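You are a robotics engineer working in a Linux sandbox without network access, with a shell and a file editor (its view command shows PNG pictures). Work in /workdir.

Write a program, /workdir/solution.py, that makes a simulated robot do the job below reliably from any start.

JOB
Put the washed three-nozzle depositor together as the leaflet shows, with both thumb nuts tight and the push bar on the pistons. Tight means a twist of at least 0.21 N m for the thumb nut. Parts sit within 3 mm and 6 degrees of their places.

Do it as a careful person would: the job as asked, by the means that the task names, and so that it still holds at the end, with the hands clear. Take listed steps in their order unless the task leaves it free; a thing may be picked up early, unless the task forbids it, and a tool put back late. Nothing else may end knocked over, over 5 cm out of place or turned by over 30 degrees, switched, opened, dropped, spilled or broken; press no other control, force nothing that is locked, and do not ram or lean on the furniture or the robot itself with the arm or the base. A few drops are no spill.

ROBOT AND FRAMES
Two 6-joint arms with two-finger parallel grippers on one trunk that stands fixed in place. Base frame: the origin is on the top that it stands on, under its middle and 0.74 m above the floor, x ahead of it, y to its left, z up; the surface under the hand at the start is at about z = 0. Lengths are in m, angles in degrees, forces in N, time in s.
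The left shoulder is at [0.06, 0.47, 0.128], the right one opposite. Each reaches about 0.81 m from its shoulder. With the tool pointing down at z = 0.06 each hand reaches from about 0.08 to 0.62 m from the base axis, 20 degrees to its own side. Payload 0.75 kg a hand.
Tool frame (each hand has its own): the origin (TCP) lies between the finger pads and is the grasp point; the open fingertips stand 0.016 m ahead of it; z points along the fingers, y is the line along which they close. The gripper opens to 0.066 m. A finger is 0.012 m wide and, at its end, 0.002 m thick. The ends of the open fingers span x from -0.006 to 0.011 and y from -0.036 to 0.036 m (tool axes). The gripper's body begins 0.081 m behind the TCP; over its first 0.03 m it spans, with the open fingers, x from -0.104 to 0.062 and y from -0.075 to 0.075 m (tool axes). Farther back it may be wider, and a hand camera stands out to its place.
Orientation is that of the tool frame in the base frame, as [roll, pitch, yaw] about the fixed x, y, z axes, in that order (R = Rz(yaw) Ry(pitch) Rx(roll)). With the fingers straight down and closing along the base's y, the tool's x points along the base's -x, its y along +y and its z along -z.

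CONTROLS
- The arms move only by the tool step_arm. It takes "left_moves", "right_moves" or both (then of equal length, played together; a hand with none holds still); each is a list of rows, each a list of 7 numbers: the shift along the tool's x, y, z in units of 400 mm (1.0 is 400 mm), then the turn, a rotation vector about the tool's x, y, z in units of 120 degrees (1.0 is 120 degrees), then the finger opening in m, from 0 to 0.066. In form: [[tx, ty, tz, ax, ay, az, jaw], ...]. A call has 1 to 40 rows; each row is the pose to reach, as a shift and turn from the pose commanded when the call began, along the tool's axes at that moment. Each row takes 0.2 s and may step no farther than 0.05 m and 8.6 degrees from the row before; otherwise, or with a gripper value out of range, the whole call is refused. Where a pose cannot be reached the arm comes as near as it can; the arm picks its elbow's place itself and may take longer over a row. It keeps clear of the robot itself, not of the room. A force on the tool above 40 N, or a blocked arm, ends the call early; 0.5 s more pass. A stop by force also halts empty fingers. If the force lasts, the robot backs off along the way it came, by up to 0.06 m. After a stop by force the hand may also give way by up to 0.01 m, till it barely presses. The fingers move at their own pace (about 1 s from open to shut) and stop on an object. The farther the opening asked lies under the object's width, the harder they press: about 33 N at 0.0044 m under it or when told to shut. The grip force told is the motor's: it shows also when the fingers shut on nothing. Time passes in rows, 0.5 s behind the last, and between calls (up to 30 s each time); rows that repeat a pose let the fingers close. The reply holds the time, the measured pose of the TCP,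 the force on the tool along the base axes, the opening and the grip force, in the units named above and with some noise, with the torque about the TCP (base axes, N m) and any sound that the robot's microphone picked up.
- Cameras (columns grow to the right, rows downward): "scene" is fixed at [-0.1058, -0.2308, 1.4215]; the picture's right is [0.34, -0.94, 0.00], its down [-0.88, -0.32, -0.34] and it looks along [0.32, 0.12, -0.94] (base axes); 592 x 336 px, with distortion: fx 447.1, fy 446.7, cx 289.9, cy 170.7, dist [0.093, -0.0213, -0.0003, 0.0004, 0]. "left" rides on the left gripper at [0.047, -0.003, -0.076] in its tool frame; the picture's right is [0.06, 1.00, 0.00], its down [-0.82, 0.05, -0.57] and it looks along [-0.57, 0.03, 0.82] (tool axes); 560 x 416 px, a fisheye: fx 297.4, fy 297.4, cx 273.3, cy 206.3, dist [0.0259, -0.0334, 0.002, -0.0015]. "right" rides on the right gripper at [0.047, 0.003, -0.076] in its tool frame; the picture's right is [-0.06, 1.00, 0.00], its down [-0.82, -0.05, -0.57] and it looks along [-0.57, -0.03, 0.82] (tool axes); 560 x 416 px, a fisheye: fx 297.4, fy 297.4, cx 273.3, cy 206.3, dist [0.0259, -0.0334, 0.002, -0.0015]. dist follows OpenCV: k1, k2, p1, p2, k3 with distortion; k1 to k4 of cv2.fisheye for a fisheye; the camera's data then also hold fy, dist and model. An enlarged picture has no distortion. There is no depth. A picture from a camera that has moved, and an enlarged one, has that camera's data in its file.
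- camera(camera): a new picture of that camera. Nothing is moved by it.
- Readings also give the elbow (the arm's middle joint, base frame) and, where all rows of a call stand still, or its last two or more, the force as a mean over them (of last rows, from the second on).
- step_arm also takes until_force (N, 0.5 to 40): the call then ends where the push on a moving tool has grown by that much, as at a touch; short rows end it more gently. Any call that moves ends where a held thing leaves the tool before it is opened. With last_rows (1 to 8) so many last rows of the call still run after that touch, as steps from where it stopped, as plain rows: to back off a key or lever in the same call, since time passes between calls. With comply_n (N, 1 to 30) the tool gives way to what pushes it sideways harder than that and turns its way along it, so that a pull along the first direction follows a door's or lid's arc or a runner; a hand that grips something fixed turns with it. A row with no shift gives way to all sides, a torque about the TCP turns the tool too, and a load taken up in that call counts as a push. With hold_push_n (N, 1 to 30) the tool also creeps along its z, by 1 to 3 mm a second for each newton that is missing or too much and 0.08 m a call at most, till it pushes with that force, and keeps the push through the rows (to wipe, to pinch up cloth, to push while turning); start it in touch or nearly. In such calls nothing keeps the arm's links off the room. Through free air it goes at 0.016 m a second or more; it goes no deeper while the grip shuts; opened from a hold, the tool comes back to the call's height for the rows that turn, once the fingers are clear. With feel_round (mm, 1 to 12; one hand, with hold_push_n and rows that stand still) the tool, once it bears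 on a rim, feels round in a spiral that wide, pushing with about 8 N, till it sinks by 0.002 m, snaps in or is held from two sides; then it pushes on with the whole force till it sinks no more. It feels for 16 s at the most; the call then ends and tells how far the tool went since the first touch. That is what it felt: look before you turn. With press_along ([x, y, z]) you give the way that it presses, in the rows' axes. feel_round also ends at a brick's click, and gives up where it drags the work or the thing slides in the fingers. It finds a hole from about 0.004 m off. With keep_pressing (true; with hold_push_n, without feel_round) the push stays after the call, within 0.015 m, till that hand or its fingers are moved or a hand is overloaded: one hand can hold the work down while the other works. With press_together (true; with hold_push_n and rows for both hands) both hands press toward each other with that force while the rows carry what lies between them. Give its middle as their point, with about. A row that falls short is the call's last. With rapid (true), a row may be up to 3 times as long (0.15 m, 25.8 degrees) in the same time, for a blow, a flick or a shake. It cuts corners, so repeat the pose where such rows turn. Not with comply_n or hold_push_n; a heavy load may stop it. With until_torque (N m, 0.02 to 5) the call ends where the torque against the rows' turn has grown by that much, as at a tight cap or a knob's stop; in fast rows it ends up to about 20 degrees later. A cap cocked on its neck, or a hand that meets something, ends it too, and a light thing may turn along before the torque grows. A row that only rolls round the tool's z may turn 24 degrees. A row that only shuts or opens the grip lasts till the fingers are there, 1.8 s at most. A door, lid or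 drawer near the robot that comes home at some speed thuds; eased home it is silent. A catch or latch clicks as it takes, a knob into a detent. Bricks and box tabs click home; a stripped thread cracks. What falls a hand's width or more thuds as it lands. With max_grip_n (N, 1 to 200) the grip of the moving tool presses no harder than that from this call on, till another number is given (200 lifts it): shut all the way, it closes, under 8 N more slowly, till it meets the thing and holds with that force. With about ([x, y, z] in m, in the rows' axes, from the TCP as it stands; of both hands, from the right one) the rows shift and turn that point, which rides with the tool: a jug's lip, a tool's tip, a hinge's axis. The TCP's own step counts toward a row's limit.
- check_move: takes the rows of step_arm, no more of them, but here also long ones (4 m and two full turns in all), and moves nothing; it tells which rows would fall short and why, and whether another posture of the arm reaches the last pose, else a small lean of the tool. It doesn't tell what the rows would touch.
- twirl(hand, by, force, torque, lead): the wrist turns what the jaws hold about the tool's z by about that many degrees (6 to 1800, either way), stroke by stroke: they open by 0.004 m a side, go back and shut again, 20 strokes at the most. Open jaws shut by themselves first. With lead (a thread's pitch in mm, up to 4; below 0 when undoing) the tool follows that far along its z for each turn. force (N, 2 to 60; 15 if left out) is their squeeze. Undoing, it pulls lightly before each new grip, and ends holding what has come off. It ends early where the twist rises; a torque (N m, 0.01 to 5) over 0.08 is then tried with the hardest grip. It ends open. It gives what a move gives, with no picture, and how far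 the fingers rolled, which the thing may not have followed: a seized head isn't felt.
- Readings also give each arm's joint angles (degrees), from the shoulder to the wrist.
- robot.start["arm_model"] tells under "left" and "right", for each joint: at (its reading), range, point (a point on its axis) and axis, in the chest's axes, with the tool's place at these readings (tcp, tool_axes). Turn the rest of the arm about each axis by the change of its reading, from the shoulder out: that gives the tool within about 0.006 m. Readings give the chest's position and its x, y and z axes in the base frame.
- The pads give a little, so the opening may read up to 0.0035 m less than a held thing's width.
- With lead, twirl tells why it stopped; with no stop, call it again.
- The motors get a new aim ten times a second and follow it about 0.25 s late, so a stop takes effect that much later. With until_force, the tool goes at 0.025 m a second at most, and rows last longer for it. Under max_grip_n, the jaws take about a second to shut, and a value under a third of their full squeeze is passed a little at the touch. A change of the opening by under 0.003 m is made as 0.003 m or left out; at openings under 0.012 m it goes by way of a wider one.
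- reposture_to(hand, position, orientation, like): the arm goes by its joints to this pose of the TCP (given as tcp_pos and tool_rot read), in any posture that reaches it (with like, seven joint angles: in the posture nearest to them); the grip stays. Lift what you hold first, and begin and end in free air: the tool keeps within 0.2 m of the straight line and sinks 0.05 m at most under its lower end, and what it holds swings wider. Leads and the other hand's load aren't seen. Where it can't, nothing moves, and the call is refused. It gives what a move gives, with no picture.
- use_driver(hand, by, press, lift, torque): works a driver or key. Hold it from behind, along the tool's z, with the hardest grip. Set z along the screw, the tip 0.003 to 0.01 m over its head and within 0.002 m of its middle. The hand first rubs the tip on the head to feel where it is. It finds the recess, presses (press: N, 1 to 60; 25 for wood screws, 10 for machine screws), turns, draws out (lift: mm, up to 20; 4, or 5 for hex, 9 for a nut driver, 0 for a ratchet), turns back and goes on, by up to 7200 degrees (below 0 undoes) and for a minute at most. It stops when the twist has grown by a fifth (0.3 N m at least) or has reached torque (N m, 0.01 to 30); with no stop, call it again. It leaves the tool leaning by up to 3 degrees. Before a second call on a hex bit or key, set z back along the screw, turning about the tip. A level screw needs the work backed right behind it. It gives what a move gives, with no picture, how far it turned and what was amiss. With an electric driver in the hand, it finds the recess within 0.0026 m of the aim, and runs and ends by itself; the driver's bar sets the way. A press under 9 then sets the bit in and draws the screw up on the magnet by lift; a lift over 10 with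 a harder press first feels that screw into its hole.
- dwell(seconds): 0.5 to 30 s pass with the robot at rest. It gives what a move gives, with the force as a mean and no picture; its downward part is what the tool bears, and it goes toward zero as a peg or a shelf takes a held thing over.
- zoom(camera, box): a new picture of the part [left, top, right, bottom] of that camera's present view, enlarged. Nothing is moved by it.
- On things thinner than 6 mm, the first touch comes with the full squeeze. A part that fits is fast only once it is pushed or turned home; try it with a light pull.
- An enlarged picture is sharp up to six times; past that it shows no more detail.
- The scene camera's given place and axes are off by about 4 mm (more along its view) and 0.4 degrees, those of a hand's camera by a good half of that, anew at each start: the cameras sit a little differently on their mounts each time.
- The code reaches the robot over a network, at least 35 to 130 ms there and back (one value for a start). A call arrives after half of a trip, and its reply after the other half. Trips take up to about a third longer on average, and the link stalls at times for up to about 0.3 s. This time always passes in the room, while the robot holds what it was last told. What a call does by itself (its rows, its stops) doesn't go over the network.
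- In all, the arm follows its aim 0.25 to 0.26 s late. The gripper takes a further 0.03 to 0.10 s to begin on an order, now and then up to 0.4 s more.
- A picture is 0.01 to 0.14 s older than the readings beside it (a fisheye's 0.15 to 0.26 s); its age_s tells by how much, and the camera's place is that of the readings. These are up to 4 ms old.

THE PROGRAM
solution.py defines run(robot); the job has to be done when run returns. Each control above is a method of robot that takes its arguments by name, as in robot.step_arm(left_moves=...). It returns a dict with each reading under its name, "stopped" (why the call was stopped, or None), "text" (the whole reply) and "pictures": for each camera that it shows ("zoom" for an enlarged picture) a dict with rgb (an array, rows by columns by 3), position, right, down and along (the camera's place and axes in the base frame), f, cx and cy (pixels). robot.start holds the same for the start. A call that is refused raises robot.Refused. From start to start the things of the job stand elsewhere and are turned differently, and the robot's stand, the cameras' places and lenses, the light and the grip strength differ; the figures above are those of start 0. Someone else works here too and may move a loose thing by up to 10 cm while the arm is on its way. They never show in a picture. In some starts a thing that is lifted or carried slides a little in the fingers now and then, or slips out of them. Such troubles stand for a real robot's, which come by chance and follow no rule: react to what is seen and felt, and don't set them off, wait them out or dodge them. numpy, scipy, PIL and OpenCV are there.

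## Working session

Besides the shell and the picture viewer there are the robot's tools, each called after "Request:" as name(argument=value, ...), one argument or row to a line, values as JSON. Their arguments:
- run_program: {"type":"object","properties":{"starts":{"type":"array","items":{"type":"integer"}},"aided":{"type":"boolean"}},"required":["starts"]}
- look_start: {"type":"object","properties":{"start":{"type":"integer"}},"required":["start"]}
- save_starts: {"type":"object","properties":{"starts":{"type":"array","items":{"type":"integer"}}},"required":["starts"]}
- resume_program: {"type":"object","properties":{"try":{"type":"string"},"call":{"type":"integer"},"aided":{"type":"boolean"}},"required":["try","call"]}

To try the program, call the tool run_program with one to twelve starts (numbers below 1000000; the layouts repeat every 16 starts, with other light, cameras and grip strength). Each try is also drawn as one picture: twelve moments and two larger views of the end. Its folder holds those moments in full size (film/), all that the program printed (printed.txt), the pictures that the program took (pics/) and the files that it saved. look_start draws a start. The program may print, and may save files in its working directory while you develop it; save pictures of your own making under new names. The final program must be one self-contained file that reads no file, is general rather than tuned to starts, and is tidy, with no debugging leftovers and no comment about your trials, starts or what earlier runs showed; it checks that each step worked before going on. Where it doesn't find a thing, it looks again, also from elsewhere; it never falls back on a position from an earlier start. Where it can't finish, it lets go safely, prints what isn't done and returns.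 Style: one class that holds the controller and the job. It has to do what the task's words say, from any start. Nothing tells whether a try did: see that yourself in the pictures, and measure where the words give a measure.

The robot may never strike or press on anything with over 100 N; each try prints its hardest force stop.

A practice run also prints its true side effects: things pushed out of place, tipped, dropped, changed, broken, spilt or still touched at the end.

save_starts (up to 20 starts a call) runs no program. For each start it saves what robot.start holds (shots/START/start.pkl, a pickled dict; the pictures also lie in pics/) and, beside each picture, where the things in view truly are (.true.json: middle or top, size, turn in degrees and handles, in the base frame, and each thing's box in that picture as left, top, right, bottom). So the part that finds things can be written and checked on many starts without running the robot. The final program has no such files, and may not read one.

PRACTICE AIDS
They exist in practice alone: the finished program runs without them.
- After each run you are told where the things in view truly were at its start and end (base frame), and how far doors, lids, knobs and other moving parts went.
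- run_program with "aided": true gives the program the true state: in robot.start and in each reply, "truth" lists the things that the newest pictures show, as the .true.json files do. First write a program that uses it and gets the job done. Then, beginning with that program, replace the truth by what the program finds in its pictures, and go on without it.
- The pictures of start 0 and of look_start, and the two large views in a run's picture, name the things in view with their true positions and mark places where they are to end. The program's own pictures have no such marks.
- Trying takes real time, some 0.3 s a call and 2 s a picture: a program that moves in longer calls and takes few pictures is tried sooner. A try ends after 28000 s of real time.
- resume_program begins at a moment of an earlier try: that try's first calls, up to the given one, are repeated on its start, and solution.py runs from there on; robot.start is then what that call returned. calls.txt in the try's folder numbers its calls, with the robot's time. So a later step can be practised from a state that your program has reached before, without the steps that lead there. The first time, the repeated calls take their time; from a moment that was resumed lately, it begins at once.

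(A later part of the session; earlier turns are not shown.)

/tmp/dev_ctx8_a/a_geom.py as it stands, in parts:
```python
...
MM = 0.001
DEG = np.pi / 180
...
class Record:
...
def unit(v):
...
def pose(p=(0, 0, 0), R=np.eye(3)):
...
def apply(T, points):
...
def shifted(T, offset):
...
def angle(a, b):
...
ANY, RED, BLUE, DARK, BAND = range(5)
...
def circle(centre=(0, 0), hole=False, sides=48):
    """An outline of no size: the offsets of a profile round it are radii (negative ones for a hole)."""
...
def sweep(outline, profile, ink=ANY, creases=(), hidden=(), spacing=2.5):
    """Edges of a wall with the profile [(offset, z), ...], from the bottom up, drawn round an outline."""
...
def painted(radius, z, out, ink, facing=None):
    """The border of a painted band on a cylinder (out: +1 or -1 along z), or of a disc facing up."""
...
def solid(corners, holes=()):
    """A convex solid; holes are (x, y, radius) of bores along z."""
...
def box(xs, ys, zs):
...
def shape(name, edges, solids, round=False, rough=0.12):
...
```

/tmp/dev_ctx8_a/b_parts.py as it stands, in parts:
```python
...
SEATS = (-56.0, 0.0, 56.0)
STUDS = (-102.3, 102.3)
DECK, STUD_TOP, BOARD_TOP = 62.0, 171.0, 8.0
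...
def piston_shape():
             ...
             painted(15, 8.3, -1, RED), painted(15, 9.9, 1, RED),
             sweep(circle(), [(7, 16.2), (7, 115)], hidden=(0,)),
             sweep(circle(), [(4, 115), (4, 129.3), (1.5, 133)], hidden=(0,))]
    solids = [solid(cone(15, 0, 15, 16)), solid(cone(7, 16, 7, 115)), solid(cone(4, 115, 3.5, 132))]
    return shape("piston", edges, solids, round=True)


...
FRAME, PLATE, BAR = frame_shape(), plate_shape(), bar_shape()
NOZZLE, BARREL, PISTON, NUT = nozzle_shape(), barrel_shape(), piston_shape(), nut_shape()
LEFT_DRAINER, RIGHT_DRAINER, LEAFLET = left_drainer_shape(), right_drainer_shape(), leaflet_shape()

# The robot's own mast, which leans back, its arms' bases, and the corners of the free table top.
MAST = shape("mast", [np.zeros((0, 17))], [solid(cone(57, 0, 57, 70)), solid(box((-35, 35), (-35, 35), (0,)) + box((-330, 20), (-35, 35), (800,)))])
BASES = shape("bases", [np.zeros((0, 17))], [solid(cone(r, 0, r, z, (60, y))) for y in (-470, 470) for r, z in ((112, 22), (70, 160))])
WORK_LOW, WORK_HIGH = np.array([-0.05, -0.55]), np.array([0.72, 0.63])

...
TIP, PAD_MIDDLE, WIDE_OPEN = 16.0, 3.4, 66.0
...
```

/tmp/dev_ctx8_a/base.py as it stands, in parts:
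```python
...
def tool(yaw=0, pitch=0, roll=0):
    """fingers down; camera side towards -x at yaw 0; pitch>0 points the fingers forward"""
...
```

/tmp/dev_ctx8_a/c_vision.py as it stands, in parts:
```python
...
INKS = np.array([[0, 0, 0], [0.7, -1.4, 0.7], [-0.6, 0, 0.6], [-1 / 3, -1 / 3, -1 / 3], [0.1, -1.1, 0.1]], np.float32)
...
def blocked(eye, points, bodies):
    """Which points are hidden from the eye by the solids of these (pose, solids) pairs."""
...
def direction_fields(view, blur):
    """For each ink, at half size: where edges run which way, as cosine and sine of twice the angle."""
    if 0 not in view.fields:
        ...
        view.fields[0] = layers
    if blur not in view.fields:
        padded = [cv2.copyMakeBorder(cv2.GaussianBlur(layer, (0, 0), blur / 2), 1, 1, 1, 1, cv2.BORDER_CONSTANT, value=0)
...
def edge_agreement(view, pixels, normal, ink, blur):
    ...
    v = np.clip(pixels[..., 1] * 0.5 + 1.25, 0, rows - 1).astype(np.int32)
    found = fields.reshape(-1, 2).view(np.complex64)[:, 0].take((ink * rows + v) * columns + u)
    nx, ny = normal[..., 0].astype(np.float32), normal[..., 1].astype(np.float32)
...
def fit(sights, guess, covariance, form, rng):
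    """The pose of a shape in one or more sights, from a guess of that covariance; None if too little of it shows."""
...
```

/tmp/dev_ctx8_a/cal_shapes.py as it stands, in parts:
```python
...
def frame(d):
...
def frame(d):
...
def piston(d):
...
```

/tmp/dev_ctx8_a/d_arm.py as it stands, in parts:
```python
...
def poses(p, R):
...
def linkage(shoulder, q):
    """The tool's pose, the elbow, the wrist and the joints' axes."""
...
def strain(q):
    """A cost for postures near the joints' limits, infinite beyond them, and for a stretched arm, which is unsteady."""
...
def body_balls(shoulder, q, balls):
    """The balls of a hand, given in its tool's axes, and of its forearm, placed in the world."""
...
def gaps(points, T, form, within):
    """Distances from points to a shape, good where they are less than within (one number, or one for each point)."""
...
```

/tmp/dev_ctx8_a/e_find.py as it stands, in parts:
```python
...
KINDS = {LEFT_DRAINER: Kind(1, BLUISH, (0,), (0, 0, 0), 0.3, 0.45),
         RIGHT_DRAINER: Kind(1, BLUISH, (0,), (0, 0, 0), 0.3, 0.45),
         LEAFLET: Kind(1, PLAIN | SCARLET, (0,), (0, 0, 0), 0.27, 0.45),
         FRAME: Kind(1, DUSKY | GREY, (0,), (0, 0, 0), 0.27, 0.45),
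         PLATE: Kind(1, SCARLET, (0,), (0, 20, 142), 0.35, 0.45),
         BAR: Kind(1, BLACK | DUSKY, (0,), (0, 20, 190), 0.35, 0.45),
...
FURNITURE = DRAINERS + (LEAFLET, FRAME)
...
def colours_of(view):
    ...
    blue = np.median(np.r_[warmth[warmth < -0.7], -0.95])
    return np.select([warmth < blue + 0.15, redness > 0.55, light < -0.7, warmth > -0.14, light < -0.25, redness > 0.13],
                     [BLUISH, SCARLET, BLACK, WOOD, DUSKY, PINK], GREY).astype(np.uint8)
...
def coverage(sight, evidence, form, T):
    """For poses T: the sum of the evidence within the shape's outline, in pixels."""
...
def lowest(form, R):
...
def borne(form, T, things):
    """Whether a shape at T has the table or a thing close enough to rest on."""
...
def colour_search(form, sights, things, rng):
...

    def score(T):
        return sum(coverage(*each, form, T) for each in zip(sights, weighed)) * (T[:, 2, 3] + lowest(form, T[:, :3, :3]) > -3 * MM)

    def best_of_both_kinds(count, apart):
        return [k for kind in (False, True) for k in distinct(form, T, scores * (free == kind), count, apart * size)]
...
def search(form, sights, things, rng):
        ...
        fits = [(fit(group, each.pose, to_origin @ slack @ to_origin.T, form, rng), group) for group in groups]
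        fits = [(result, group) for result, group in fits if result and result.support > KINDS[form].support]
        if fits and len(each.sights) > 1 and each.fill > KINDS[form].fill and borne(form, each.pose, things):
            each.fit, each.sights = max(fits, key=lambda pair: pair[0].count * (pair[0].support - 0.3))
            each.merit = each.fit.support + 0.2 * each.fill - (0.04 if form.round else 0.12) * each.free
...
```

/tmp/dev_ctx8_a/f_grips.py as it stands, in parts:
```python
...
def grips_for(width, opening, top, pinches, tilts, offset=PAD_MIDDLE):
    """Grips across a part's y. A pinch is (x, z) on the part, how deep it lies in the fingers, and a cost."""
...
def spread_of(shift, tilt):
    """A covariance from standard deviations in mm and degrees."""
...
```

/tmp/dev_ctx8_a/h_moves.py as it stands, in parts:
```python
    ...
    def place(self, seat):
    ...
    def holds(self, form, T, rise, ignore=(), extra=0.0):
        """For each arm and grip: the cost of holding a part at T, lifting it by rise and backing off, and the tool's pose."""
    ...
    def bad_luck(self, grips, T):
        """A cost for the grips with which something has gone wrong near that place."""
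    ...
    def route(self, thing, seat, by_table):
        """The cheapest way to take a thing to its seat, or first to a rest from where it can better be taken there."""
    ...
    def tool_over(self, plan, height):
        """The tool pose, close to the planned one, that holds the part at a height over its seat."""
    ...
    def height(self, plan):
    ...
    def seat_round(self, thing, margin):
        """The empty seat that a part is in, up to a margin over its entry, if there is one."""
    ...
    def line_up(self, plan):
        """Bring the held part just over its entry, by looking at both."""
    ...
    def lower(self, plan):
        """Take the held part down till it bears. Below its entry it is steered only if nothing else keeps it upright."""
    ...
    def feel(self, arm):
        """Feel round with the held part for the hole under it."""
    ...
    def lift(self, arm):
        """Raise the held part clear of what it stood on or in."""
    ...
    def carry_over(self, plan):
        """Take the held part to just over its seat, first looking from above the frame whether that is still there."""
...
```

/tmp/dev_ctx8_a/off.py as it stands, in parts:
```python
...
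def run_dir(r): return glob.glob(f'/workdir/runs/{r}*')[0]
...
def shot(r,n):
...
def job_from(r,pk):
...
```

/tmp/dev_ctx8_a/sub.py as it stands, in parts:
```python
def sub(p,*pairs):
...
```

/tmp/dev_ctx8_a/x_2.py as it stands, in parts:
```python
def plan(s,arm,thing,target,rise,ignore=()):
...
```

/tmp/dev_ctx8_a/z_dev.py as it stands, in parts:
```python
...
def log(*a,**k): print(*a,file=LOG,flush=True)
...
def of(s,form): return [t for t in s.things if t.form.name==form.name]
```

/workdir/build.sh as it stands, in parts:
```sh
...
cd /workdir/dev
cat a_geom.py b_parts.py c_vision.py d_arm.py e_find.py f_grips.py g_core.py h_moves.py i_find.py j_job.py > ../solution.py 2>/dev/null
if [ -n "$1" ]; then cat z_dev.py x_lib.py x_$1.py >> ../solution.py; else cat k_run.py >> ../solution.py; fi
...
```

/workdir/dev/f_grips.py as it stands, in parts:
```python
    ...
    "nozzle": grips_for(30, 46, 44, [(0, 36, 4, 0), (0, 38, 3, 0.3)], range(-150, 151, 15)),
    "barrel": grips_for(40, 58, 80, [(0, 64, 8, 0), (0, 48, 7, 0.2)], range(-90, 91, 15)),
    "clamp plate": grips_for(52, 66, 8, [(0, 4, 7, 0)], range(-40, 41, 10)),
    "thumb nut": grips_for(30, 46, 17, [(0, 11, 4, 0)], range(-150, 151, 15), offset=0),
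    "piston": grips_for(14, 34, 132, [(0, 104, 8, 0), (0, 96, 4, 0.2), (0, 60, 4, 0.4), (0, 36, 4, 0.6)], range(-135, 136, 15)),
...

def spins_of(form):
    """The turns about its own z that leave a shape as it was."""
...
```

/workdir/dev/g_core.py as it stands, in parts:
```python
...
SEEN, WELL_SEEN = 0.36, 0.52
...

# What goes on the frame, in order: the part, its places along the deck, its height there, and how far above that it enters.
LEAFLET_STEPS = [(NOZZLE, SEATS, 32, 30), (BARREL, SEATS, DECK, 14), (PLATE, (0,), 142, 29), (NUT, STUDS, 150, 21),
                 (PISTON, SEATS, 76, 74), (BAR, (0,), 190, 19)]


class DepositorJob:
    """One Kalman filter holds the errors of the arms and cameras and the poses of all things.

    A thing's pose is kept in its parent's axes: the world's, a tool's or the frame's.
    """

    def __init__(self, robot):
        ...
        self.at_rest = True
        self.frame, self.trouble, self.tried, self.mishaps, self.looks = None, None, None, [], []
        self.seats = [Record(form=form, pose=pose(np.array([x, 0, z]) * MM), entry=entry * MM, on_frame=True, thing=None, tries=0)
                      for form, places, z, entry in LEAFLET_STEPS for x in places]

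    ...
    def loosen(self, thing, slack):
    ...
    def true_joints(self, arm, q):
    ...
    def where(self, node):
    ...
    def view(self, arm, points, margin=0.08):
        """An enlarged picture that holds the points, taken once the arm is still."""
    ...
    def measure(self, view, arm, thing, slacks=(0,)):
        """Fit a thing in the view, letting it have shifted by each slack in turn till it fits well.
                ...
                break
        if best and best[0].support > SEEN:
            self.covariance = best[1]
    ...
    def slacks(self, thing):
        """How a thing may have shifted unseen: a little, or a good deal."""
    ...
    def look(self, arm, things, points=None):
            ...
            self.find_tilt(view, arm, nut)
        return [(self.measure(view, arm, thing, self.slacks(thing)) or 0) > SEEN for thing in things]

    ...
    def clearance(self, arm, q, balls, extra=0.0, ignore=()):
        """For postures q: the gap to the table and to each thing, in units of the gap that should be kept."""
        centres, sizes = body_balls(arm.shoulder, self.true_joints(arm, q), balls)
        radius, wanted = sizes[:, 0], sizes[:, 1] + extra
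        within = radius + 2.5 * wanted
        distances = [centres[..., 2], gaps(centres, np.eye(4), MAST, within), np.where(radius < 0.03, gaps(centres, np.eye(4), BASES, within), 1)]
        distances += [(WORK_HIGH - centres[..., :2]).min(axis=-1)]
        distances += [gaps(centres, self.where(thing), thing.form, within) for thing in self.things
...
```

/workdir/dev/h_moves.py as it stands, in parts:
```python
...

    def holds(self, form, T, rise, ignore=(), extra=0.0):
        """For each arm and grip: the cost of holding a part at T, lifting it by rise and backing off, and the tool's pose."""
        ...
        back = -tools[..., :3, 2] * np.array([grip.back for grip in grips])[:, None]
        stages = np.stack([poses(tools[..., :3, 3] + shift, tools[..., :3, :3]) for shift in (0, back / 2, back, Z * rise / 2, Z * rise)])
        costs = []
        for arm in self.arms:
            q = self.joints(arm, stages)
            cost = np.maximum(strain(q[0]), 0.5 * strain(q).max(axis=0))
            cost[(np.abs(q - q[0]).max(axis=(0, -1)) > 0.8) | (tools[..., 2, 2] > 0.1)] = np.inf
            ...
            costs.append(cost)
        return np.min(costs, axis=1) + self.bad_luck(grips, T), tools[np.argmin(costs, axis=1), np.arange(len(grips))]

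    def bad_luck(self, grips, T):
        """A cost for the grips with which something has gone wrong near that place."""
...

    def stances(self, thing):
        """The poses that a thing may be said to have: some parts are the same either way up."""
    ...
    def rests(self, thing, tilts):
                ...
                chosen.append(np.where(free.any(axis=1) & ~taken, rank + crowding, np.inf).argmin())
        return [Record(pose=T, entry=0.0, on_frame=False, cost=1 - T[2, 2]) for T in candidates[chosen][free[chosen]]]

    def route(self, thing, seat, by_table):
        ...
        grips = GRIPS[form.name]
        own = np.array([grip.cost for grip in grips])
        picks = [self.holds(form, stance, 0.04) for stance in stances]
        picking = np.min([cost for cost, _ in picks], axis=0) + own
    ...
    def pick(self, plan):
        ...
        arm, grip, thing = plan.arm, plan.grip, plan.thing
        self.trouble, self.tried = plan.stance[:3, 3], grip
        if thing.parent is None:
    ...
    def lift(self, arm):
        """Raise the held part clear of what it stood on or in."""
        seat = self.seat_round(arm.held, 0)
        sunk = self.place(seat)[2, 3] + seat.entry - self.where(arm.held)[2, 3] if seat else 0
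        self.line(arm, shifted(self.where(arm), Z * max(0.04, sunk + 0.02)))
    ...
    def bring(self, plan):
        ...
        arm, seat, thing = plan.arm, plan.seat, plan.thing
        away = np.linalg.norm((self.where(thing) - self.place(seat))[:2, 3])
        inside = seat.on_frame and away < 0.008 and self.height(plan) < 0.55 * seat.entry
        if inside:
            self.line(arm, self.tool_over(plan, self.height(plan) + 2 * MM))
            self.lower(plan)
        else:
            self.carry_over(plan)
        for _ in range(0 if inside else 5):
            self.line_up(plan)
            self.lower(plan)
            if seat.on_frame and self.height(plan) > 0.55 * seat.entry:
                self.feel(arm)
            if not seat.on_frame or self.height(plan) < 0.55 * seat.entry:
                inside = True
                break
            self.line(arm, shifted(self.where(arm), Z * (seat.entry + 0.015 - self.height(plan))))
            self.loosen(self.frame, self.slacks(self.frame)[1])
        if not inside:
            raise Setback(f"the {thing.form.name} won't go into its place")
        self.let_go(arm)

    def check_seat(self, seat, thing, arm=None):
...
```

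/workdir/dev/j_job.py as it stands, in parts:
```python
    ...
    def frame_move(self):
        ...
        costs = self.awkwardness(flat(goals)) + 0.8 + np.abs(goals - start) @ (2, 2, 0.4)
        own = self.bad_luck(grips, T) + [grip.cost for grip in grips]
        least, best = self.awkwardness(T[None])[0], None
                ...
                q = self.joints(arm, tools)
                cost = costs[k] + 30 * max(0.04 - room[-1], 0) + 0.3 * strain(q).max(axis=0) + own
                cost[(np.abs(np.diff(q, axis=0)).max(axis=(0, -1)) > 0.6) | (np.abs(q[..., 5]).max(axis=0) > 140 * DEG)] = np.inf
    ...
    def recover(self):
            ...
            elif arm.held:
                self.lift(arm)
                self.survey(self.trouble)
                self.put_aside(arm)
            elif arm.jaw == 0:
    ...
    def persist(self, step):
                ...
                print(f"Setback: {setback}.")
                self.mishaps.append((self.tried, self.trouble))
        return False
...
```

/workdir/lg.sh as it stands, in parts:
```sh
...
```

View /workdir/pics/s.png

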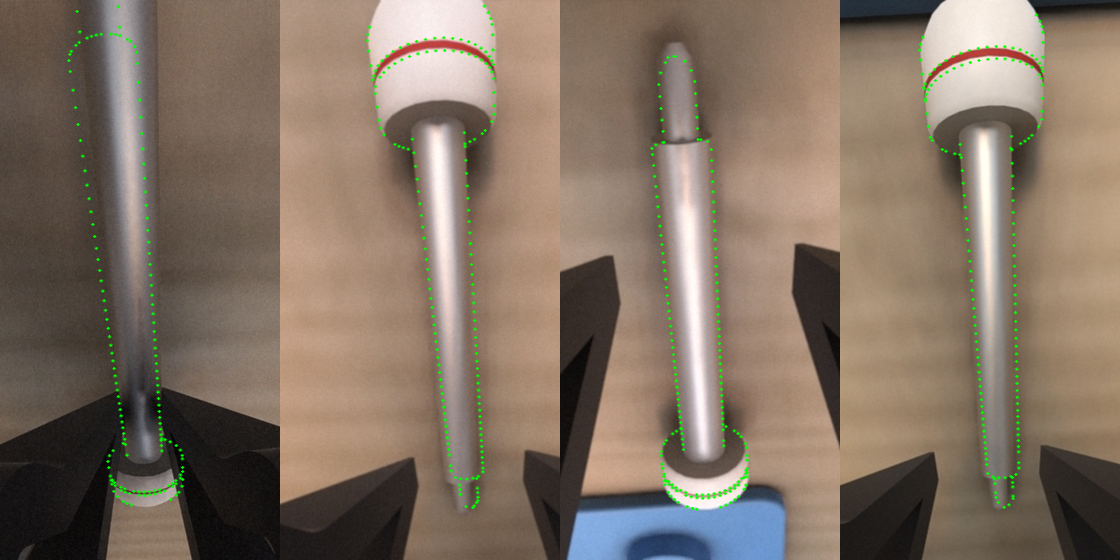

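```bash
cd /workdir; grep -n -A22 "^def sweep" dev/a_geom.py | cut -d- -f2-; cat > /tmp/t3.py <<'EOF'
exec(open('/workdir/dev/off.py').read())
import re
def variant(w,cr,ring=(8.3,9.9)):
    rod=[sweep(circle(), [(7, 16.2), (7, 115)], hidden=(0,),creases=(1,) if cr>1 else ()),sweep(circle(), [(4, 115), (4, 129.3), (1.5, 133)], hidden=(0,))]
    rod[0][:,3:6]*=w
    edges = [sweep(circle(), [(13, 0), (15, 2.5), (15, 15.2), (13.8, 16.2)],creases=(3,) if cr else ()),painted(15, ring[0], -1, RED), painted(15, ring[1], 1, RED)]+rod
    return shape("piston", edges, PISTON.solids, round=True)
Vs=[variant(1,0),variant(1,1),variant(.4,0),variant(.4,1)]
rows=[]
for r in sorted(glob.glob('/workdir/runs/03[12]_*')):
    r=os.path.basename(r); L=open(run_dir(r)+'/log.txt').read()
    for m in re.finditer(r'PICK piston.*?\n(?:.*\n)*?  view (\d+)',L):
        d=shot(r,int(m.group(1))); c=d['cam']; it=d['items']; tip=d['tool']@pose(Z*.07)
        k=min([k for k,(T,f) in enumerate(it) if f is PISTON],key=lambda k:gaps(tip[None,:3,3],it[k][0],PISTON,1)[0]); T=it[k][0]
        if T[2,3]>.06: continue
        S=[Record(view=d['view'],camera=c,bodies=[(T,f.solids) for j,(T,f) in enumerate(it) if j!=k])]
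        side=unit(np.cross(T[:3,2] if T[2,2]<.9 else c[:3,3]-T[:3,3],Z))
        row=[T[2,2]>.9]
        for F in Vs:
            for sh in (0,.03,-.03):
                f=[fit(S,shifted(T,side*sh),spread_of(*k),F,np.random.default_rng(0)) for k in ((1,.5),(4,3))]; row.append(max([x.support if x else 0 for x in f]))
        rows.append(row)
rows=np.array(rows,float)
for up in (0,1):
    R=rows[rows[:,0]==up][:,1:].reshape(-1,len(Vs),3); print('upright',up,len(R))
    for j in range(len(Vs)): print('  true',np.sort(R[:,j,0])[:8],'false',np.sort(R[:,j,1:].ravel())[::-1][[0,1,2,4,8,16]])
EOF
python3 /tmp/t3.py
```

```text
125:def sweep(outline, profile, ink=ANY, creases=(), hidden=(), spacing=2.5):
    """Edges of a wall with the profile [(offset, z), ...], from the bottom up, drawn round an outline."""
    points, normal = outline
    profile = np.asarray(profile, float)
    rings = [np.column_stack([points + offset * normal, np.full(len(points), z)]) for offset, z in profile]
    slopes = np.vstack([[1, 0], unit(np.diff(profile, axis=0)), [-1, 0]])
    between = unit(normal + np.roll(normal, -1, axis=0))
    faces = [np.column_stack([dz * between, np.full(len(points), -dr)]) for dr, dz in slopes]
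    rows = []
    for k, ring in enumerate(rings):
        convex = slopes[k, 0] * slopes[k + 1, 1] - slopes[k, 1] * slopes[k + 1, 0] > 0
        piece = (ring, np.roll(ring, -1, axis=0), faces[k], faces[k + 1], faces[k] + faces[k + 1])
        if convex and k not in hidden:
            rows.append(edge_rows(*piece, ink, OUTLINE, spacing))
        if k in creases:
            rows.append(edge_rows(*piece, ANY, CREASE, spacing))
        if k and profile[k, 1] - profile[k - 1, 1] > 2 and np.cross(np.r_[ring[1, :2] - ring[0, :2], 0], faces[k][0])[2] < 0:
            before = np.roll(faces[k], 1, axis=0)
            rows.append(edge_rows(rings[k - 1], ring, before, faces[k], before + faces[k], ink, OUTLINE, spacing))
    return np.vstack(rows)


def painted(radius, z, out, ink, facing=None):
upright 0 5Traceback (most recent call last):
  File "/tmp/t3.py", line 26, in <module>
    for j in range(len(Vs)): print('  true',np.sort(R[:,j,0])[:8],'false',np.sort(R[:,j,1:].ravel())[::-1][[0,1,2,4,8,16]])
                                                                          ~~~~~~~~~~~~~~~~~~~~~~~~~~~~~~~~^^^^^^^^^^^^^^^^
IndexError: index 16 is out of bounds for axis 0 with size 10
```

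```bash
cd /workdir; sed -i "s/for m in re.finditer(.*/for m in re.finditer(r'\\\\[(\\\\d+) t[^\\\\n]*PICK piston',L):/; s/d=shot(r,int(m.group(1)))/d=shot(r,min(n for n in shots(r) if n>int(m.group(1))))/" /tmp/t3.py; python3 /tmp/t3.py
```

```text
upright 0 5Traceback (most recent call last):
  File "/tmp/t3.py", line 26, in <module>
    for j in range(len(Vs)): print('  true',np.sort(R[:,j,0])[:8],'false',np.sort(R[:,j,1:].ravel())[::-1][[0,1,2,4,8,16]])
                                                                          ~~~~~~~~~~~~~~~~~~~~~~~~~~~~~~~~^^^^^^^^^^^^^^^^
IndexError: index 16 is out of bounds for axis 0 with size 10
```

```bash
cd /workdir; sed -i "s/PISTON,1)\[0\]/PISTON,1.)[0]/" /tmp/t3.py; python3 /tmp/t3.py
```

```text
upright 0 21
  true [0.36 0.36 0.38 0.39 0.46 0.5  0.51 0.56] false [0.39 0.28 0.24 0.22 0.2  0.16]
  true [0.34 0.35 0.41 0.42 0.45 0.48 0.54 0.56] false [0.27 0.22 0.21 0.2  0.18 0.14]
  true [0.37 0.4  0.4  0.41 0.49 0.51 0.52 0.56] false [0.5  0.27 0.26 0.21 0.19 0.15]
  true [0.38 0.42 0.43 0.47 0.49 0.51 0.52 0.57] false [0.62 0.34 0.32 0.23 0.2  0.16]
upright 1 23
  true [0.62 0.64 0.66 0.67 0.68 0.69 0.7  0.7 ] false [0.23 0.22 0.22 0.21 0.17 0.12]
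  true [0.53 0.54 0.57 0.57 0.58 0.6  0.6  0.61] false [0.17 0.17 0.16 0.15 0.13 0.11]
  true [0.6  0.6  0.61 0.62 0.63 0.63 0.65 0.66] false [0.22 0.22 0.21 0.2  0.14 0.11]
  true [0.48 0.5  0.51 0.51 0.52 0.53 0.54 0.55] false [0.21 0.19 0.19 0.17 0.14 0.11]
```

```bash
cd /workdir; W=250 ./lg.sh 032_start42 346 470 | grep -v found | sed 's/step_arm: the left tool went since the first touch//; s/| stopped in row 3 (left hand)//' | head -19; echo; W=330 ./lg.sh 032_start43 725 760 v | grep -v found
```

```text
[347 t484] picked True 0.0285
(1.7 -0.0 25.7|7) (-1.6 0.3 21.0|6) (-0.7 0.0 20.4|12) (-0.7 0.0 20.4|12) (-1.0 0.3 20.3|23) [359 t498] lowered 20.3 elbow 62
 [360] : [-0.0006, 0.0027, -0.0083] : it sank and bears again, or is held from two sides
(-0.5 2.0 23.5|8) (-0.4 1.9 23.5|8) (0.1 -0.3 23.1|1) [371 t516] lowered 23.1 elbow 60
(0.4 0.9 23.4|8) (-0.2 0.5 23.2|9) (-0.5 0.3 22.9|21) [386 t544] lowered 22.9 elbow 61
 [387] : [-0.0017, 0.0024, -0.0094] : it sank and bears again, or is held from two sides
(0.3 0.7 23.8|5) (0.2 0.6 23.2|6) (-0.1 0.6 23.3|14) [398 t563] lowered 23.3 elbow 61
(-0.4 0.5 23.4|0) (-0.4 0.5 23.4|11) (-0.5 0.5 23.3|14) [413 t592] lowered 23.3 elbow 63
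[415 t609] SETBACK Setback("the thumb nut won't go into its place")
[415 t609] saved sb415.pkl
[417 t614] SURVEY [326.21 83.83 150.14]
[428 t636] surveyed; missing []
(0.9 0.2 24.6|6) (0.3 0.6 17.4|5) (-0.4 -0.2 12.5|5) (-0.5 -0.6 8.8|5) (0.0 -0.5 5.4|6) (0.6 -0.2 3.1|6) (0.6 -0.3 3.0|16) [437 t660] lowered 3.0 elbow 119
[439 t663] SURVEY [200.57 124.75 3.01]
[450 t683] surveyed; missing []
[450 t683] PICK thumb nut left tilt 0 z 11 cost 0.20 from [198.96 126.88 -0.09] 0 to [322.86 92.99 150.14] 
[458 t700] picked True 0.0282
(0.2 0.2 23.6|5) (0.4 -0.5 20.8|15) (0.4 -0.2 20.3|18) [469 t715] lowered 20.3 elbow 73
 [470] : [0.0013, -0.003, -0.0024] : it sank and bears again, or is held from two sides

 view 725 right f606 piston d:0.61(1.8,0.2) piston:0.38(11.9,2.1)
[731 t991] picked True 0.0128
 view 735 right f825 barrel d:0.76(0.4,0.0) frame:0.91(0.5,0.2) clamp pl:0.77(1.4,0.2)
 view 738 right f400 barrel d:0.73(0.6,0.1) frame:0.58(0.5,0.3) clamp pl:0.62(0.2,0.1) piston:0.63(4.5,1.0)
 view 742 right f382 barrel d:0.71(0.2,0.0) frame:0.72(0.4,0.1) clamp pl:0.65(0.2,0.1) piston:0.67(0.8,0.2)
(-1.1 -1.0 75.2|5) (-0.7 -0.7 72.1|4) (0.2 0.2 67.1|5) (-0.3 0.4 64.2|5) (0.5 1.2 63.3|3) (0.3 1.3 63.4|8) (0.5 1.2 63.3|5) (0.4 1.2 63.3|11) [751 t1014] lowered 63.3 elbow 116
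 [752] step_arm: the right tool went since the first touch: [0.002, 0.0051, -0.0463] | stops so far: 1, the hardest at 52 N | stopped in row 3 (right hand): it sank and bears again, or is held from two sides
[756 t1026] SEAT False piston est [207.86 36.34 144.33] tilt 2.8 yaw -65.5 T[0.206, 0.041, 0.159] tilt 4 yaw -92.0
 view 756 right f590 barrel d:0.65(0.9,0.2) frame:0.83(0.4,0.0) clamp pl:0.74(0.9,0.2) piston:0.59(2.8,2.9)
[760 t1042] SEAT False piston est [207.6 37.31 143.2 ] tilt 3.1 yaw -65.4 T[0.206, 0.041, 0.159] tilt 4 yaw -92.0
[760 t1042] PICK piston left tilt -15 z 104 cost 0.08 from [205.25 34.69 77.3 ] 3 to [205.51 35.33 76.15] 
 view 760 left f800 piston d:0.74(2.7,0.3) frame:0.60(2.0,0.2) clamp pl:0.73(1.3,0.5) piston:0.56(1.4,3.1)
```

```bash
cd /workdir; cat > dev/ins.py <<'EOF'
# python3 dev/ins.py GLOB : per part, grip tilt and the heights at which each lowering ended (f = feel)
import sys,glob,re,collections
out=collections.defaultdict(list)
for r in sorted(glob.glob('/workdir/runs/'+sys.argv[1])):
    for blk in re.split(r'(?=PICK )',open(r+'/log.txt').read())[1:]:
        h=blk.split('\n')[0]; m=re.match(r'PICK (.*?) (left|right) tilt (-?\d+)',h)
        ev=re.findall(r'lowered (-?[\d.]+)|\] step_arm.*first touch: \[.*?, (-?[\d.]+)\]|(SEAT False)',blk)
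        if 'TABLE' in h or not ev: continue
        out[m[1]].append((r.split('start')[1],m[3],' '.join('%.0f'%float(a) if a else 'f%.0f'%(float(b)*-1e3) if b else 'X' for a,b,c in ev)))
for k,v in out.items():
    print(k,len(v),'plain:',collections.Counter(e for _,_,e in v if ' ' not in e).most_common(),'|','; '.join(f'{s}/{t}: {e}' for s,t,e in v if ' ' in e))
EOF
python3 dev/ins.py '03[12]_*'; W=200 ./lg.sh 032_start47 39 100 v | grep -v found | cut -c1-150 | head -14;  W=200 ./lg.sh 032_start35 736 756 | grep -v found | head -8
```

```text
nozzle 42 plain: [('1', 13), ('2', 8), ('0', 7), ('-0', 5), ('5', 3), ('4', 3), ('-3', 2)] | 43/15: 0 X
barrel 41 plain: [('0', 11), ('1', 10), ('-1', 8), ('2', 5), ('-0', 5), ('3', 1)] | 45/0: 13 f14
clamp plate 13 plain: [('0', 7), ('1', 3), ('-0', 1), ('7', 1), ('-2', 1)] | 
thumb nut 26 plain: [('8', 9), ('7', 4), ('9', 2), ('21', 1), ('6', 1)] | 36/-15: 8 X; 45/0: 21 f14; 32/15: 21 f14; 32/15: 19 f15; 38/0: 20 f13; 42/15: 20 f8 23 23 f9 23 23 3; 42/0: 20 f2; 43/0: 21 f6 4; 44/0: 20 f7 7
piston 42 plain: [('1', 10), ('0', 8), ('-0', 7), ('-1', 4), ('-2', 2), ('21', 1), ('2', 1)] | 36/45: 1 X X; 36/-30: 63 X X; 36/-30: 64 f65 X X; 41/60: 74 73 72 -0 X X; 32/75: 64 f6 -1; 38/-30: 64 X X; 38/-15: -0 X X; 43/75: 63 f46 X X; 43/-15: -6 X X
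push bar 10 plain: [('-0', 3), ('0', 3), ('1', 2)] | 32/30: 0 X; 44/-10: -0 X
[39 t70] surveyed; missing []
[39 t70] saved step1.pkl
[39 t70] PICK frame left tilt -15 z 56 cost 0.00 from [325.33 22.87 -0.22] 0 to [195. 25. 0.] TABLE 112
 view 43 left f251 barrel d:0.87(1.0,0.1) piston d:0.63(2.6,0.2) frame:0.63(1.2,0.4)
[48 t86] picked True 0.0579
 view 52 left f251 piston d:0.58(4.6,0.5) frame:0.18(0.0,0.0)
 view 55 left f251 piston d:0.64(0.2,0.0) frame:0.20(0.0,0.0)
 view 58 left f251 piston d:0.64(0.1,0.0) frame:0.21(0.0,0.0)
[64 t108] SETBACK Setback("the frame isn't where it was put")
 view 64 left f252 piston d:0.68(0.2,0.1) frame:0.11(0.0,0.0)
[64 t108] saved sb64.pkl
[65 t110] SURVEY [325.33 22.87 -0.22]
 view 68 left f381 
 view 72 right f381 
[736 t955] PICK piston right tilt -15 z 104 cost 0.08 from [ 426.8 -449.55 -0.26] 0 to [225.24 -19.87 76.05] 
[744 t968] picked True 0.0129
[745 t969] SETBACK Setback('the piston slipped in the hand')
[745 t969] saved sb745.pkl
[747 t974] SURVEY [ 426.8 -449.55 -0.26]
[748 t975] surveyed; missing []
(0.1 0.4 21.1|3) (0.9 1.6 21.2|5) (1.0 2.2 21.4|10) (0.9 2.3 21.4|9) [753 t991] lowered 21.4 elbow 61
[755 t994] SURVEY [375.86 2.26 21.44]
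```

```bash
cd /workdir; grep -n "^def cone" -A4 dev/a_geom.py; grep -n "^def unit" -A3 dev/a_geom.py; cat > /tmp/e.py <<'EOF'
exec(open('/workdir/dev/sub.py').read())
sub('c_vision.py',('    """For each ink, at half size','    if blur not in view.fields'),'''    """For the plain, red and blue inks, at half size: where edges run which way, as cosine and sine of twice the angle."""
    if 0 not in view.fields:
        gx, gy = (cv2.Sobel(view.rgb, cv2.CV_32F, *order, scale=1 / 8) for order in ((1, 0), (0, 1)))
        mean = np.full(3, 1 / 3, np.float32)
        products = [((gx * gx) @ mean, (gx * gy) @ mean, (gy * gy) @ mean)]
        products += [(x * x, x * y, y * y) for x, y in ((gx @ mix, gy @ mix) for mix in INKS[[RED, BLUE]])]
        view.fields[0] = [cv2.resize(np.dstack([xx - yy, 2 * xy]) / (xx + yy + 30)[..., None], None, fx=0.5, fy=0.5,
                                     interpolation=cv2.INTER_AREA) for xx, xy, yy in products]
''','take((ink * rows + v) * columns + u)','take((np.where(ink > BLUE, ANY, ink) * rows + v) * columns + u)')
sub('b_parts.py','''             sweep(circle(), [(7, 16.2), (7, 115)], hidden=(0,)),
             sweep(circle(), [(4, 115), (4, 129.3), (1.5, 133)], hidden=(0,))]
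''','''             sweep(circle(), [(4, 115), (4, 129.3), (1.5, 133)], hidden=(0,)),
             sweep(circle(), [(7, 16.2), (7, 115)], hidden=(0,))]
    edges[-1][:, 3:6] *= 0.5  # The rod mirrors the table, so its edges count for less.
''',
'WORK_LOW, WORK_HIGH =','''KEEP_OUT = shape("keep-out", [np.zeros((0, 17))], [solid(np.add(box((-105, 105), (-50, 50), (-50, 90)) + box((-50, 50), (-105, 105), (-50, 90)),
                                                                (60, y, 0))) for y in (-470, 470)])
WORK_LOW, WORK_HIGH =''',"its arms' bases, and the corners","its arms' bases, the room that it keeps round them, and the corners",'((112, 22), (70, 160))','((106, 22), (70, 160))')
sub('e_find.py','''    def score(T):
        return sum(coverage(*each, form, T) for each in zip(sights, weighed)) * (T[:, 2, 3] + lowest(form, T[:, :3, :3]) > -3 * MM)
''','''    def score(T):
        areas = [sum(coverage(*each, form, T[first:first + 600]) for each in zip(sights, weighed)) for first in range(0, len(T), 600)]
        return np.concatenate(areas) * (T[:, 2, 3] + lowest(form, T[:, :3, :3]) > -3 * MM)
''',
'''        if fits and len(each.sights) > 1 and each.fill > KINDS[form].fill and borne(form, each.pose, things):
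''','''        if fits and len(each.sights) > 1 and borne(form, each.pose, things):
''',
'''        fits = [(result, group) for result, group in fits if result and result.support > KINDS[form].support]
''','''        needed = KINDS[form].support + 0.5 * max(KINDS[form].fill - each.fill, 0)
        fits = [(result, group) for result, group in fits if result and result.support > needed]
''',
'light < -0.7, warmth > -0.14','light < np.where(warmth > -0.1, -1.3, -0.7), warmth > -0.14')
sub('f_grips.py','"barrel": grips_for(40, 58, 80, [(0, 64, 8, 0), (0, 48, 7, 0.2)]','"barrel": grips_for(40, 51, 80, [(0, 64, 8, 0), (0, 48, 7, 0.2), (0, 68, 2, 0.8)]',
'[(0, 11, 4, 0)], range(-150, 151, 15), offset=0','[(0, 11, 4, 0), (0, 11, -3, 3)], range(-150, 151, 15), offset=0')
sub('g_core.py','''        distances = [centres[..., 2], gaps(centres, np.eye(4), MAST, within), np.where(radius < 0.03, gaps(centres, np.eye(4), BASES, within), 1)]
''','''        as_read = centres + (linkage(arm.shoulder, q).tool - linkage(arm.shoulder, truly).tool)[..., None, :3, 3]
        to_bases = np.minimum(gaps(centres, np.eye(4), BASES, within), gaps(as_read, np.eye(4), KEEP_OUT, within))
        distances = [centres[..., 2], gaps(centres, np.eye(4), MAST, within), np.where(radius < 0.03, to_bases, 1)]
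''','''        centres, sizes = body_balls(arm.shoulder, self.true_joints(arm, q), balls)
''','''        truly = self.true_joints(arm, q)
        centres, sizes = body_balls(arm.shoulder, truly, balls)
''',
'if best and best[0].support > SEEN:','if best and shows(thing.form, best[0].support):',
'return [(self.measure(view, arm, thing, self.slacks(thing)) or 0) > SEEN for thing in things]','return [shows(thing.form, self.measure(view, arm, thing, self.slacks(thing)) or 0) for thing in things]',
('# What goes on the frame','class DepositorJob'),'''# What goes on the frame, in order: the part, its places along the deck, its height there,
# and how far above that it enters and is safely in.
LEAFLET_STEPS = [(NOZZLE, SEATS, 32, 30, 16), (BARREL, SEATS, DECK, 14, 7.5), (PLATE, (0,), 142, 29, 16), (NUT, STUDS, 150, 21, 15),
                 (PISTON, SEATS, 76, 74, 20), (BAR, (0,), 190, 19, 10)]


def shows(form, support):
    return support > (0.26 if form is PISTON else SEEN)


''',
'entry=entry * MM, on_frame=True, thing=None, tries=0)\n                      for form, places, z, entry in','entry=entry * MM, safe=safe * MM, on_frame=True, thing=None, tries=0)\n                      for form, places, z, entry, safe in')
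sub('h_moves.py','def holds(self, form, T, rise, ignore=(), extra=0.0):','def holds(self, form, T, rise, ignore=(), extra=0.0, overhung=False):',
'''        stages = np.stack([poses(tools[..., :3, 3] + shift, tools[..., :3, :3]) for shift in (0, back / 2, back, Z * rise / 2, Z * rise)])
''','''        out = way_out(tools) * overhung
        stages = np.stack([poses(tools[..., :3, 3] + shift, tools[..., :3, :3]) for shift in (0, back / 2, back, out + Z * rise / 2, out + Z * rise)])
''','cost = np.maximum(strain(q[0]), 0.5 * strain(q).max(axis=0))','cost = np.maximum(strain(q[0]), 0.5 * strain(q).max(axis=0)) + self.bad_luck(tools)',
'np.min(costs, axis=1) + self.bad_luck(grips, T), tools','np.min(costs, axis=1), tools',
('    def bad_luck','    def stances'),'''    def bad_luck(self, tools):
        """A cost for tool poses like those in which something has gone wrong."""
        return sum(np.exp(-(((tools - failed) / (0.7, 0.7, 0.7, 0.04)) ** 2).sum(axis=(-2, -1))) for failed in self.mishaps)

    def overhung(self, thing):
        """Whether a part lies under the rack or the frame."""
        outline = apply(self.where(thing), thing.form.corners)
        outline[:, 2] = outline[:, 2].max()
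        furniture = [(self.where(other), other.form.solids) for other in self.things if other.form in FURNITURE]
        return outline[0, 2] < 0.05 and blocked(outline.mean(axis=0) + Z, outline, furniture).any()

''',
'picks = [self.holds(form, stance, 0.04) for stance in stances]','picks = [self.holds(form, stance, 0.04, overhung=self.overhung(thing)) for stance in stances]',
'self.trouble, self.tried = plan.stance[:3, 3], grip','self.trouble, self.tried = plan.stance[:3, 3], [plan.tool]',
'''        seat = self.seat_round(arm.held, 0)
''','''        if self.overhung(arm.held):
            self.line(arm, shifted(self.where(arm), way_out(self.where(arm))))
        seat = self.seat_round(arm.held, 0)
''',
'''        self.lift(arm)
        goal, balls''','''        self.lift(arm)
        self.tried = [plan.end]
        goal, balls''',
('        away = np.linalg.norm((self.where(thing)','        if not inside:'),'''        away = np.linalg.norm((self.where(thing) - self.place(seat))[:2, 3])
        inside = seat.on_frame and away < 0.008 and self.height(plan) < max(seat.safe, 0.7 * seat.entry)
        if inside:
            self.line(arm, self.tool_over(plan, self.height(plan) + 2 * MM))
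            self.lower(plan)
        else:
            self.carry_over(plan)
        for _ in range(0 if inside else 5):
            self.line_up(plan)
            self.lower(plan)
            if self.height(plan) > seat.safe:
                stuck_at = self.height(plan)
                self.feel(arm)
                if thing.form is PISTON and self.height(plan) < stuck_at - 4 * MM:
                    self.lower(plan)
            if self.height(plan) < seat.safe:
                inside = True
                break
            self.line(arm, shifted(self.where(arm), Z * (seat.entry + 0.015 - self.height(plan))))
            self.loosen(self.frame, self.slacks(self.frame)[1])
''','Record(pose=T, entry=0.0, on_frame=False,','Record(pose=T, entry=0.0, safe=np.inf, on_frame=False,')
sub('f_grips.py','def spins_of(form):','''def way_out(tools):
    """For tool poses: a backward shift, nearly level, that draws a part out from under something."""
    level = -tools[..., :3, 2] * (1, 1, 0)
    return 0.045 * level / np.linalg.norm(level, axis=-1, keepdims=True).clip(0.2) + Z * 0.012


def spins_of(form):''')
sub('j_job.py','own = self.bad_luck(grips, T) + [grip.cost for grip in grips]','own = np.array([grip.cost for grip in grips])',
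'0.3 * strain(q).max(axis=0) + own','0.3 * strain(q).max(axis=0) + own + self.bad_luck(tools[0])',
'self.mishaps.append((self.tried, self.trouble))','self.mishaps, self.tried = self.mishaps + self.tried, []')
sub('g_core.py','self.mishaps, self.looks = None, None, None, [], []','self.mishaps, self.looks = None, None, [], [], []')
EOF
python3 /tmp/e.py; ./build.sh all; cat >> dev/off.py <<'EOF'
def fresh(s):
    s.mishaps=[]; s.tried=[]
    for x in s.seats: x.safe=.55*x.entry
    return s
def show(p): print('cost %.2f'%p.cost,p.arm.name,'tilt %.0f'%(p.grip.tilt/DEG),'depth %.0f'%(TIP-p.grip.pinch[2]*1e3),'tool z',p.tool[:3,2],'x',p.tool[:3,0],'seat' if p.seat.on_frame else 'table')
EOF
cat > /tmp/t3.py <<'EOF'
exec(open('/workdir/dev/off.py').read())
s=fresh(job_from('032_start37','sb292')); t=[t for t in of(s,BARREL) if not t.parent][0]; seat=[x for x in s.seats if x.form is BARREL and not x.thing][0]
for dx in (0,-.004,-.004,-.004): t.pose[0,3]+=dx; print(apply(t.pose,Z*.04)[0].round(3),end=' '); show(s.route(t,seat,True))
s=fresh(job_from('032_start33','sb360')); t=[t for t in of(s,NUT) if not t.parent][0]; seat=[x for x in s.seats if x.form is NUT and not x.thing][0]; D=s.where(of(s,LEFT_DRAINER)[0])
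for x in (-30,60):
  for off in (-32,-26,-18,-10,-5,0,5,10,18,26):
    t.pose=pose(apply(D,np.array([x,-12+off,8])*MM)); print(x,off,s.overhung(t),end=' '); show(s.route(t,seat,True))
EOF
python3 /tmp/t3.py
```

```text
180:def cone(r0, z0, r1, z1, centre=(0, 0), sides=16):
181-    ring = circle(sides=sides)[1]
182-    return np.vstack([np.column_stack([ring * r + centre, np.full(sides, z)]) for r, z in ((r0, z0), (r1, z1))])
183-
184-
26:def unit(v):
27-    v = np.asarray(v, float)
28-    return v / np.maximum(np.linalg.norm(v, axis=-1, keepdims=True), 1e-12)
29-
0.204 cost 3.93 left tilt 75 depth 2 tool z [-0.5  -0.22 -0.84] x [-0.05  0.97 -0.23] seat
0.2 cost 3.97 left tilt 75 depth 2 tool z [-0.5  -0.22 -0.84] x [-0.05  0.97 -0.23] seat
0.196 cost 4.00 left tilt 75 depth 2 tool z [-0.5  -0.22 -0.84] x [-0.05  0.97 -0.23] seat
0.192 cost 5.12 left tilt 75 depth 2 tool z [-0.5  -0.22 -0.84] x [-0.05  0.97 -0.23] seat
-30 -32 True cost 2.60 left tilt -15 depth 4 tool z [ 0.26  0.   -0.97] x [-0.97  0.   -0.26] seat
-30 -26 True cost 6.82 left tilt -30 depth -3 tool z [ 0.48  0.13 -0.87] x [-0.84 -0.22 -0.5 ] table
-30 -18 True cost inf left tilt -150 depth 4 tool z [0.5  0.   0.87] x [ 0.87  0.   -0.5 ] seat
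-30 -10 True cost inf left tilt -150 depth 4 tool z [0.5  0.   0.87] x [ 0.87  0.   -0.5 ] seat
-30 -5 True cost inf left tilt -150 depth 4 tool z [0.5  0.   0.87] x [ 0.87  0.   -0.5 ] seat
-30 0 True cost 0.92 left tilt 0 depth 4 tool z [ 0.  0. -1.] x [0. 1. 0.] seat
-30 5 True cost inf left tilt -150 depth 4 tool z [0.5  0.   0.87] x [ 0.87  0.   -0.5 ] seat
-30 10 True cost inf left tilt -150 depth 4 tool z [0.5  0.   0.87] x [ 0.87  0.   -0.5 ] seat
-30 18 True cost 4.43 left tilt -45 depth 4 tool z [-0.71  0.   -0.71] x [ 0.71 -0.   -0.71] table
-30 26 True cost 2.74 left tilt 45 depth 4 tool z [-0.71  0.   -0.71] x [-0.71  0.    0.71] table
60 -32 True cost 2.18 left tilt 30 depth 4 tool z [ 0.5  -0.   -0.87] x [ 0.87 -0.    0.5 ] table
60 -26 True cost 2.65 left tilt -30 depth 4 tool z [ 0.5   0.   -0.87] x [-0.87  0.   -0.5 ] table
60 -18 True cost 7.68 left tilt -45 depth -3 tool z [ 0.71  0.   -0.71] x [-0.71  0.   -0.71] table
60 -10 True cost inf left tilt -150 depth 4 tool z [0.5  0.   0.87] x [ 0.87  0.   -0.5 ] seat
60 -5 True cost 5.63 left tilt -45 depth 4 tool z [-0.18  0.68 -0.71] x [ 0.18 -0.68 -0.71] table
60 0 True cost 0.91 left tilt 0 depth 4 tool z [ 0.  0. -1.] x [0. 1. 0.] seat
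60 5 True cost inf left tilt -150 depth 4 tool z [0.5  0.   0.87] x [ 0.87  0.   -0.5 ] seat
60 10 True cost inf left tilt -150 depth 4 tool z [0.5  0.   0.87] x [ 0.87  0.   -0.5 ] seat
60 18 True cost 6.77 left tilt -60 depth -3 tool z [-0.84 -0.22 -0.5 ] x [ 0.48  0.13 -0.87] table
60 26 True cost 3.17 left tilt -45 depth 4 tool z [-0.68 -0.18 -0.71] x [ 0.68  0.18 -0.71] table
```

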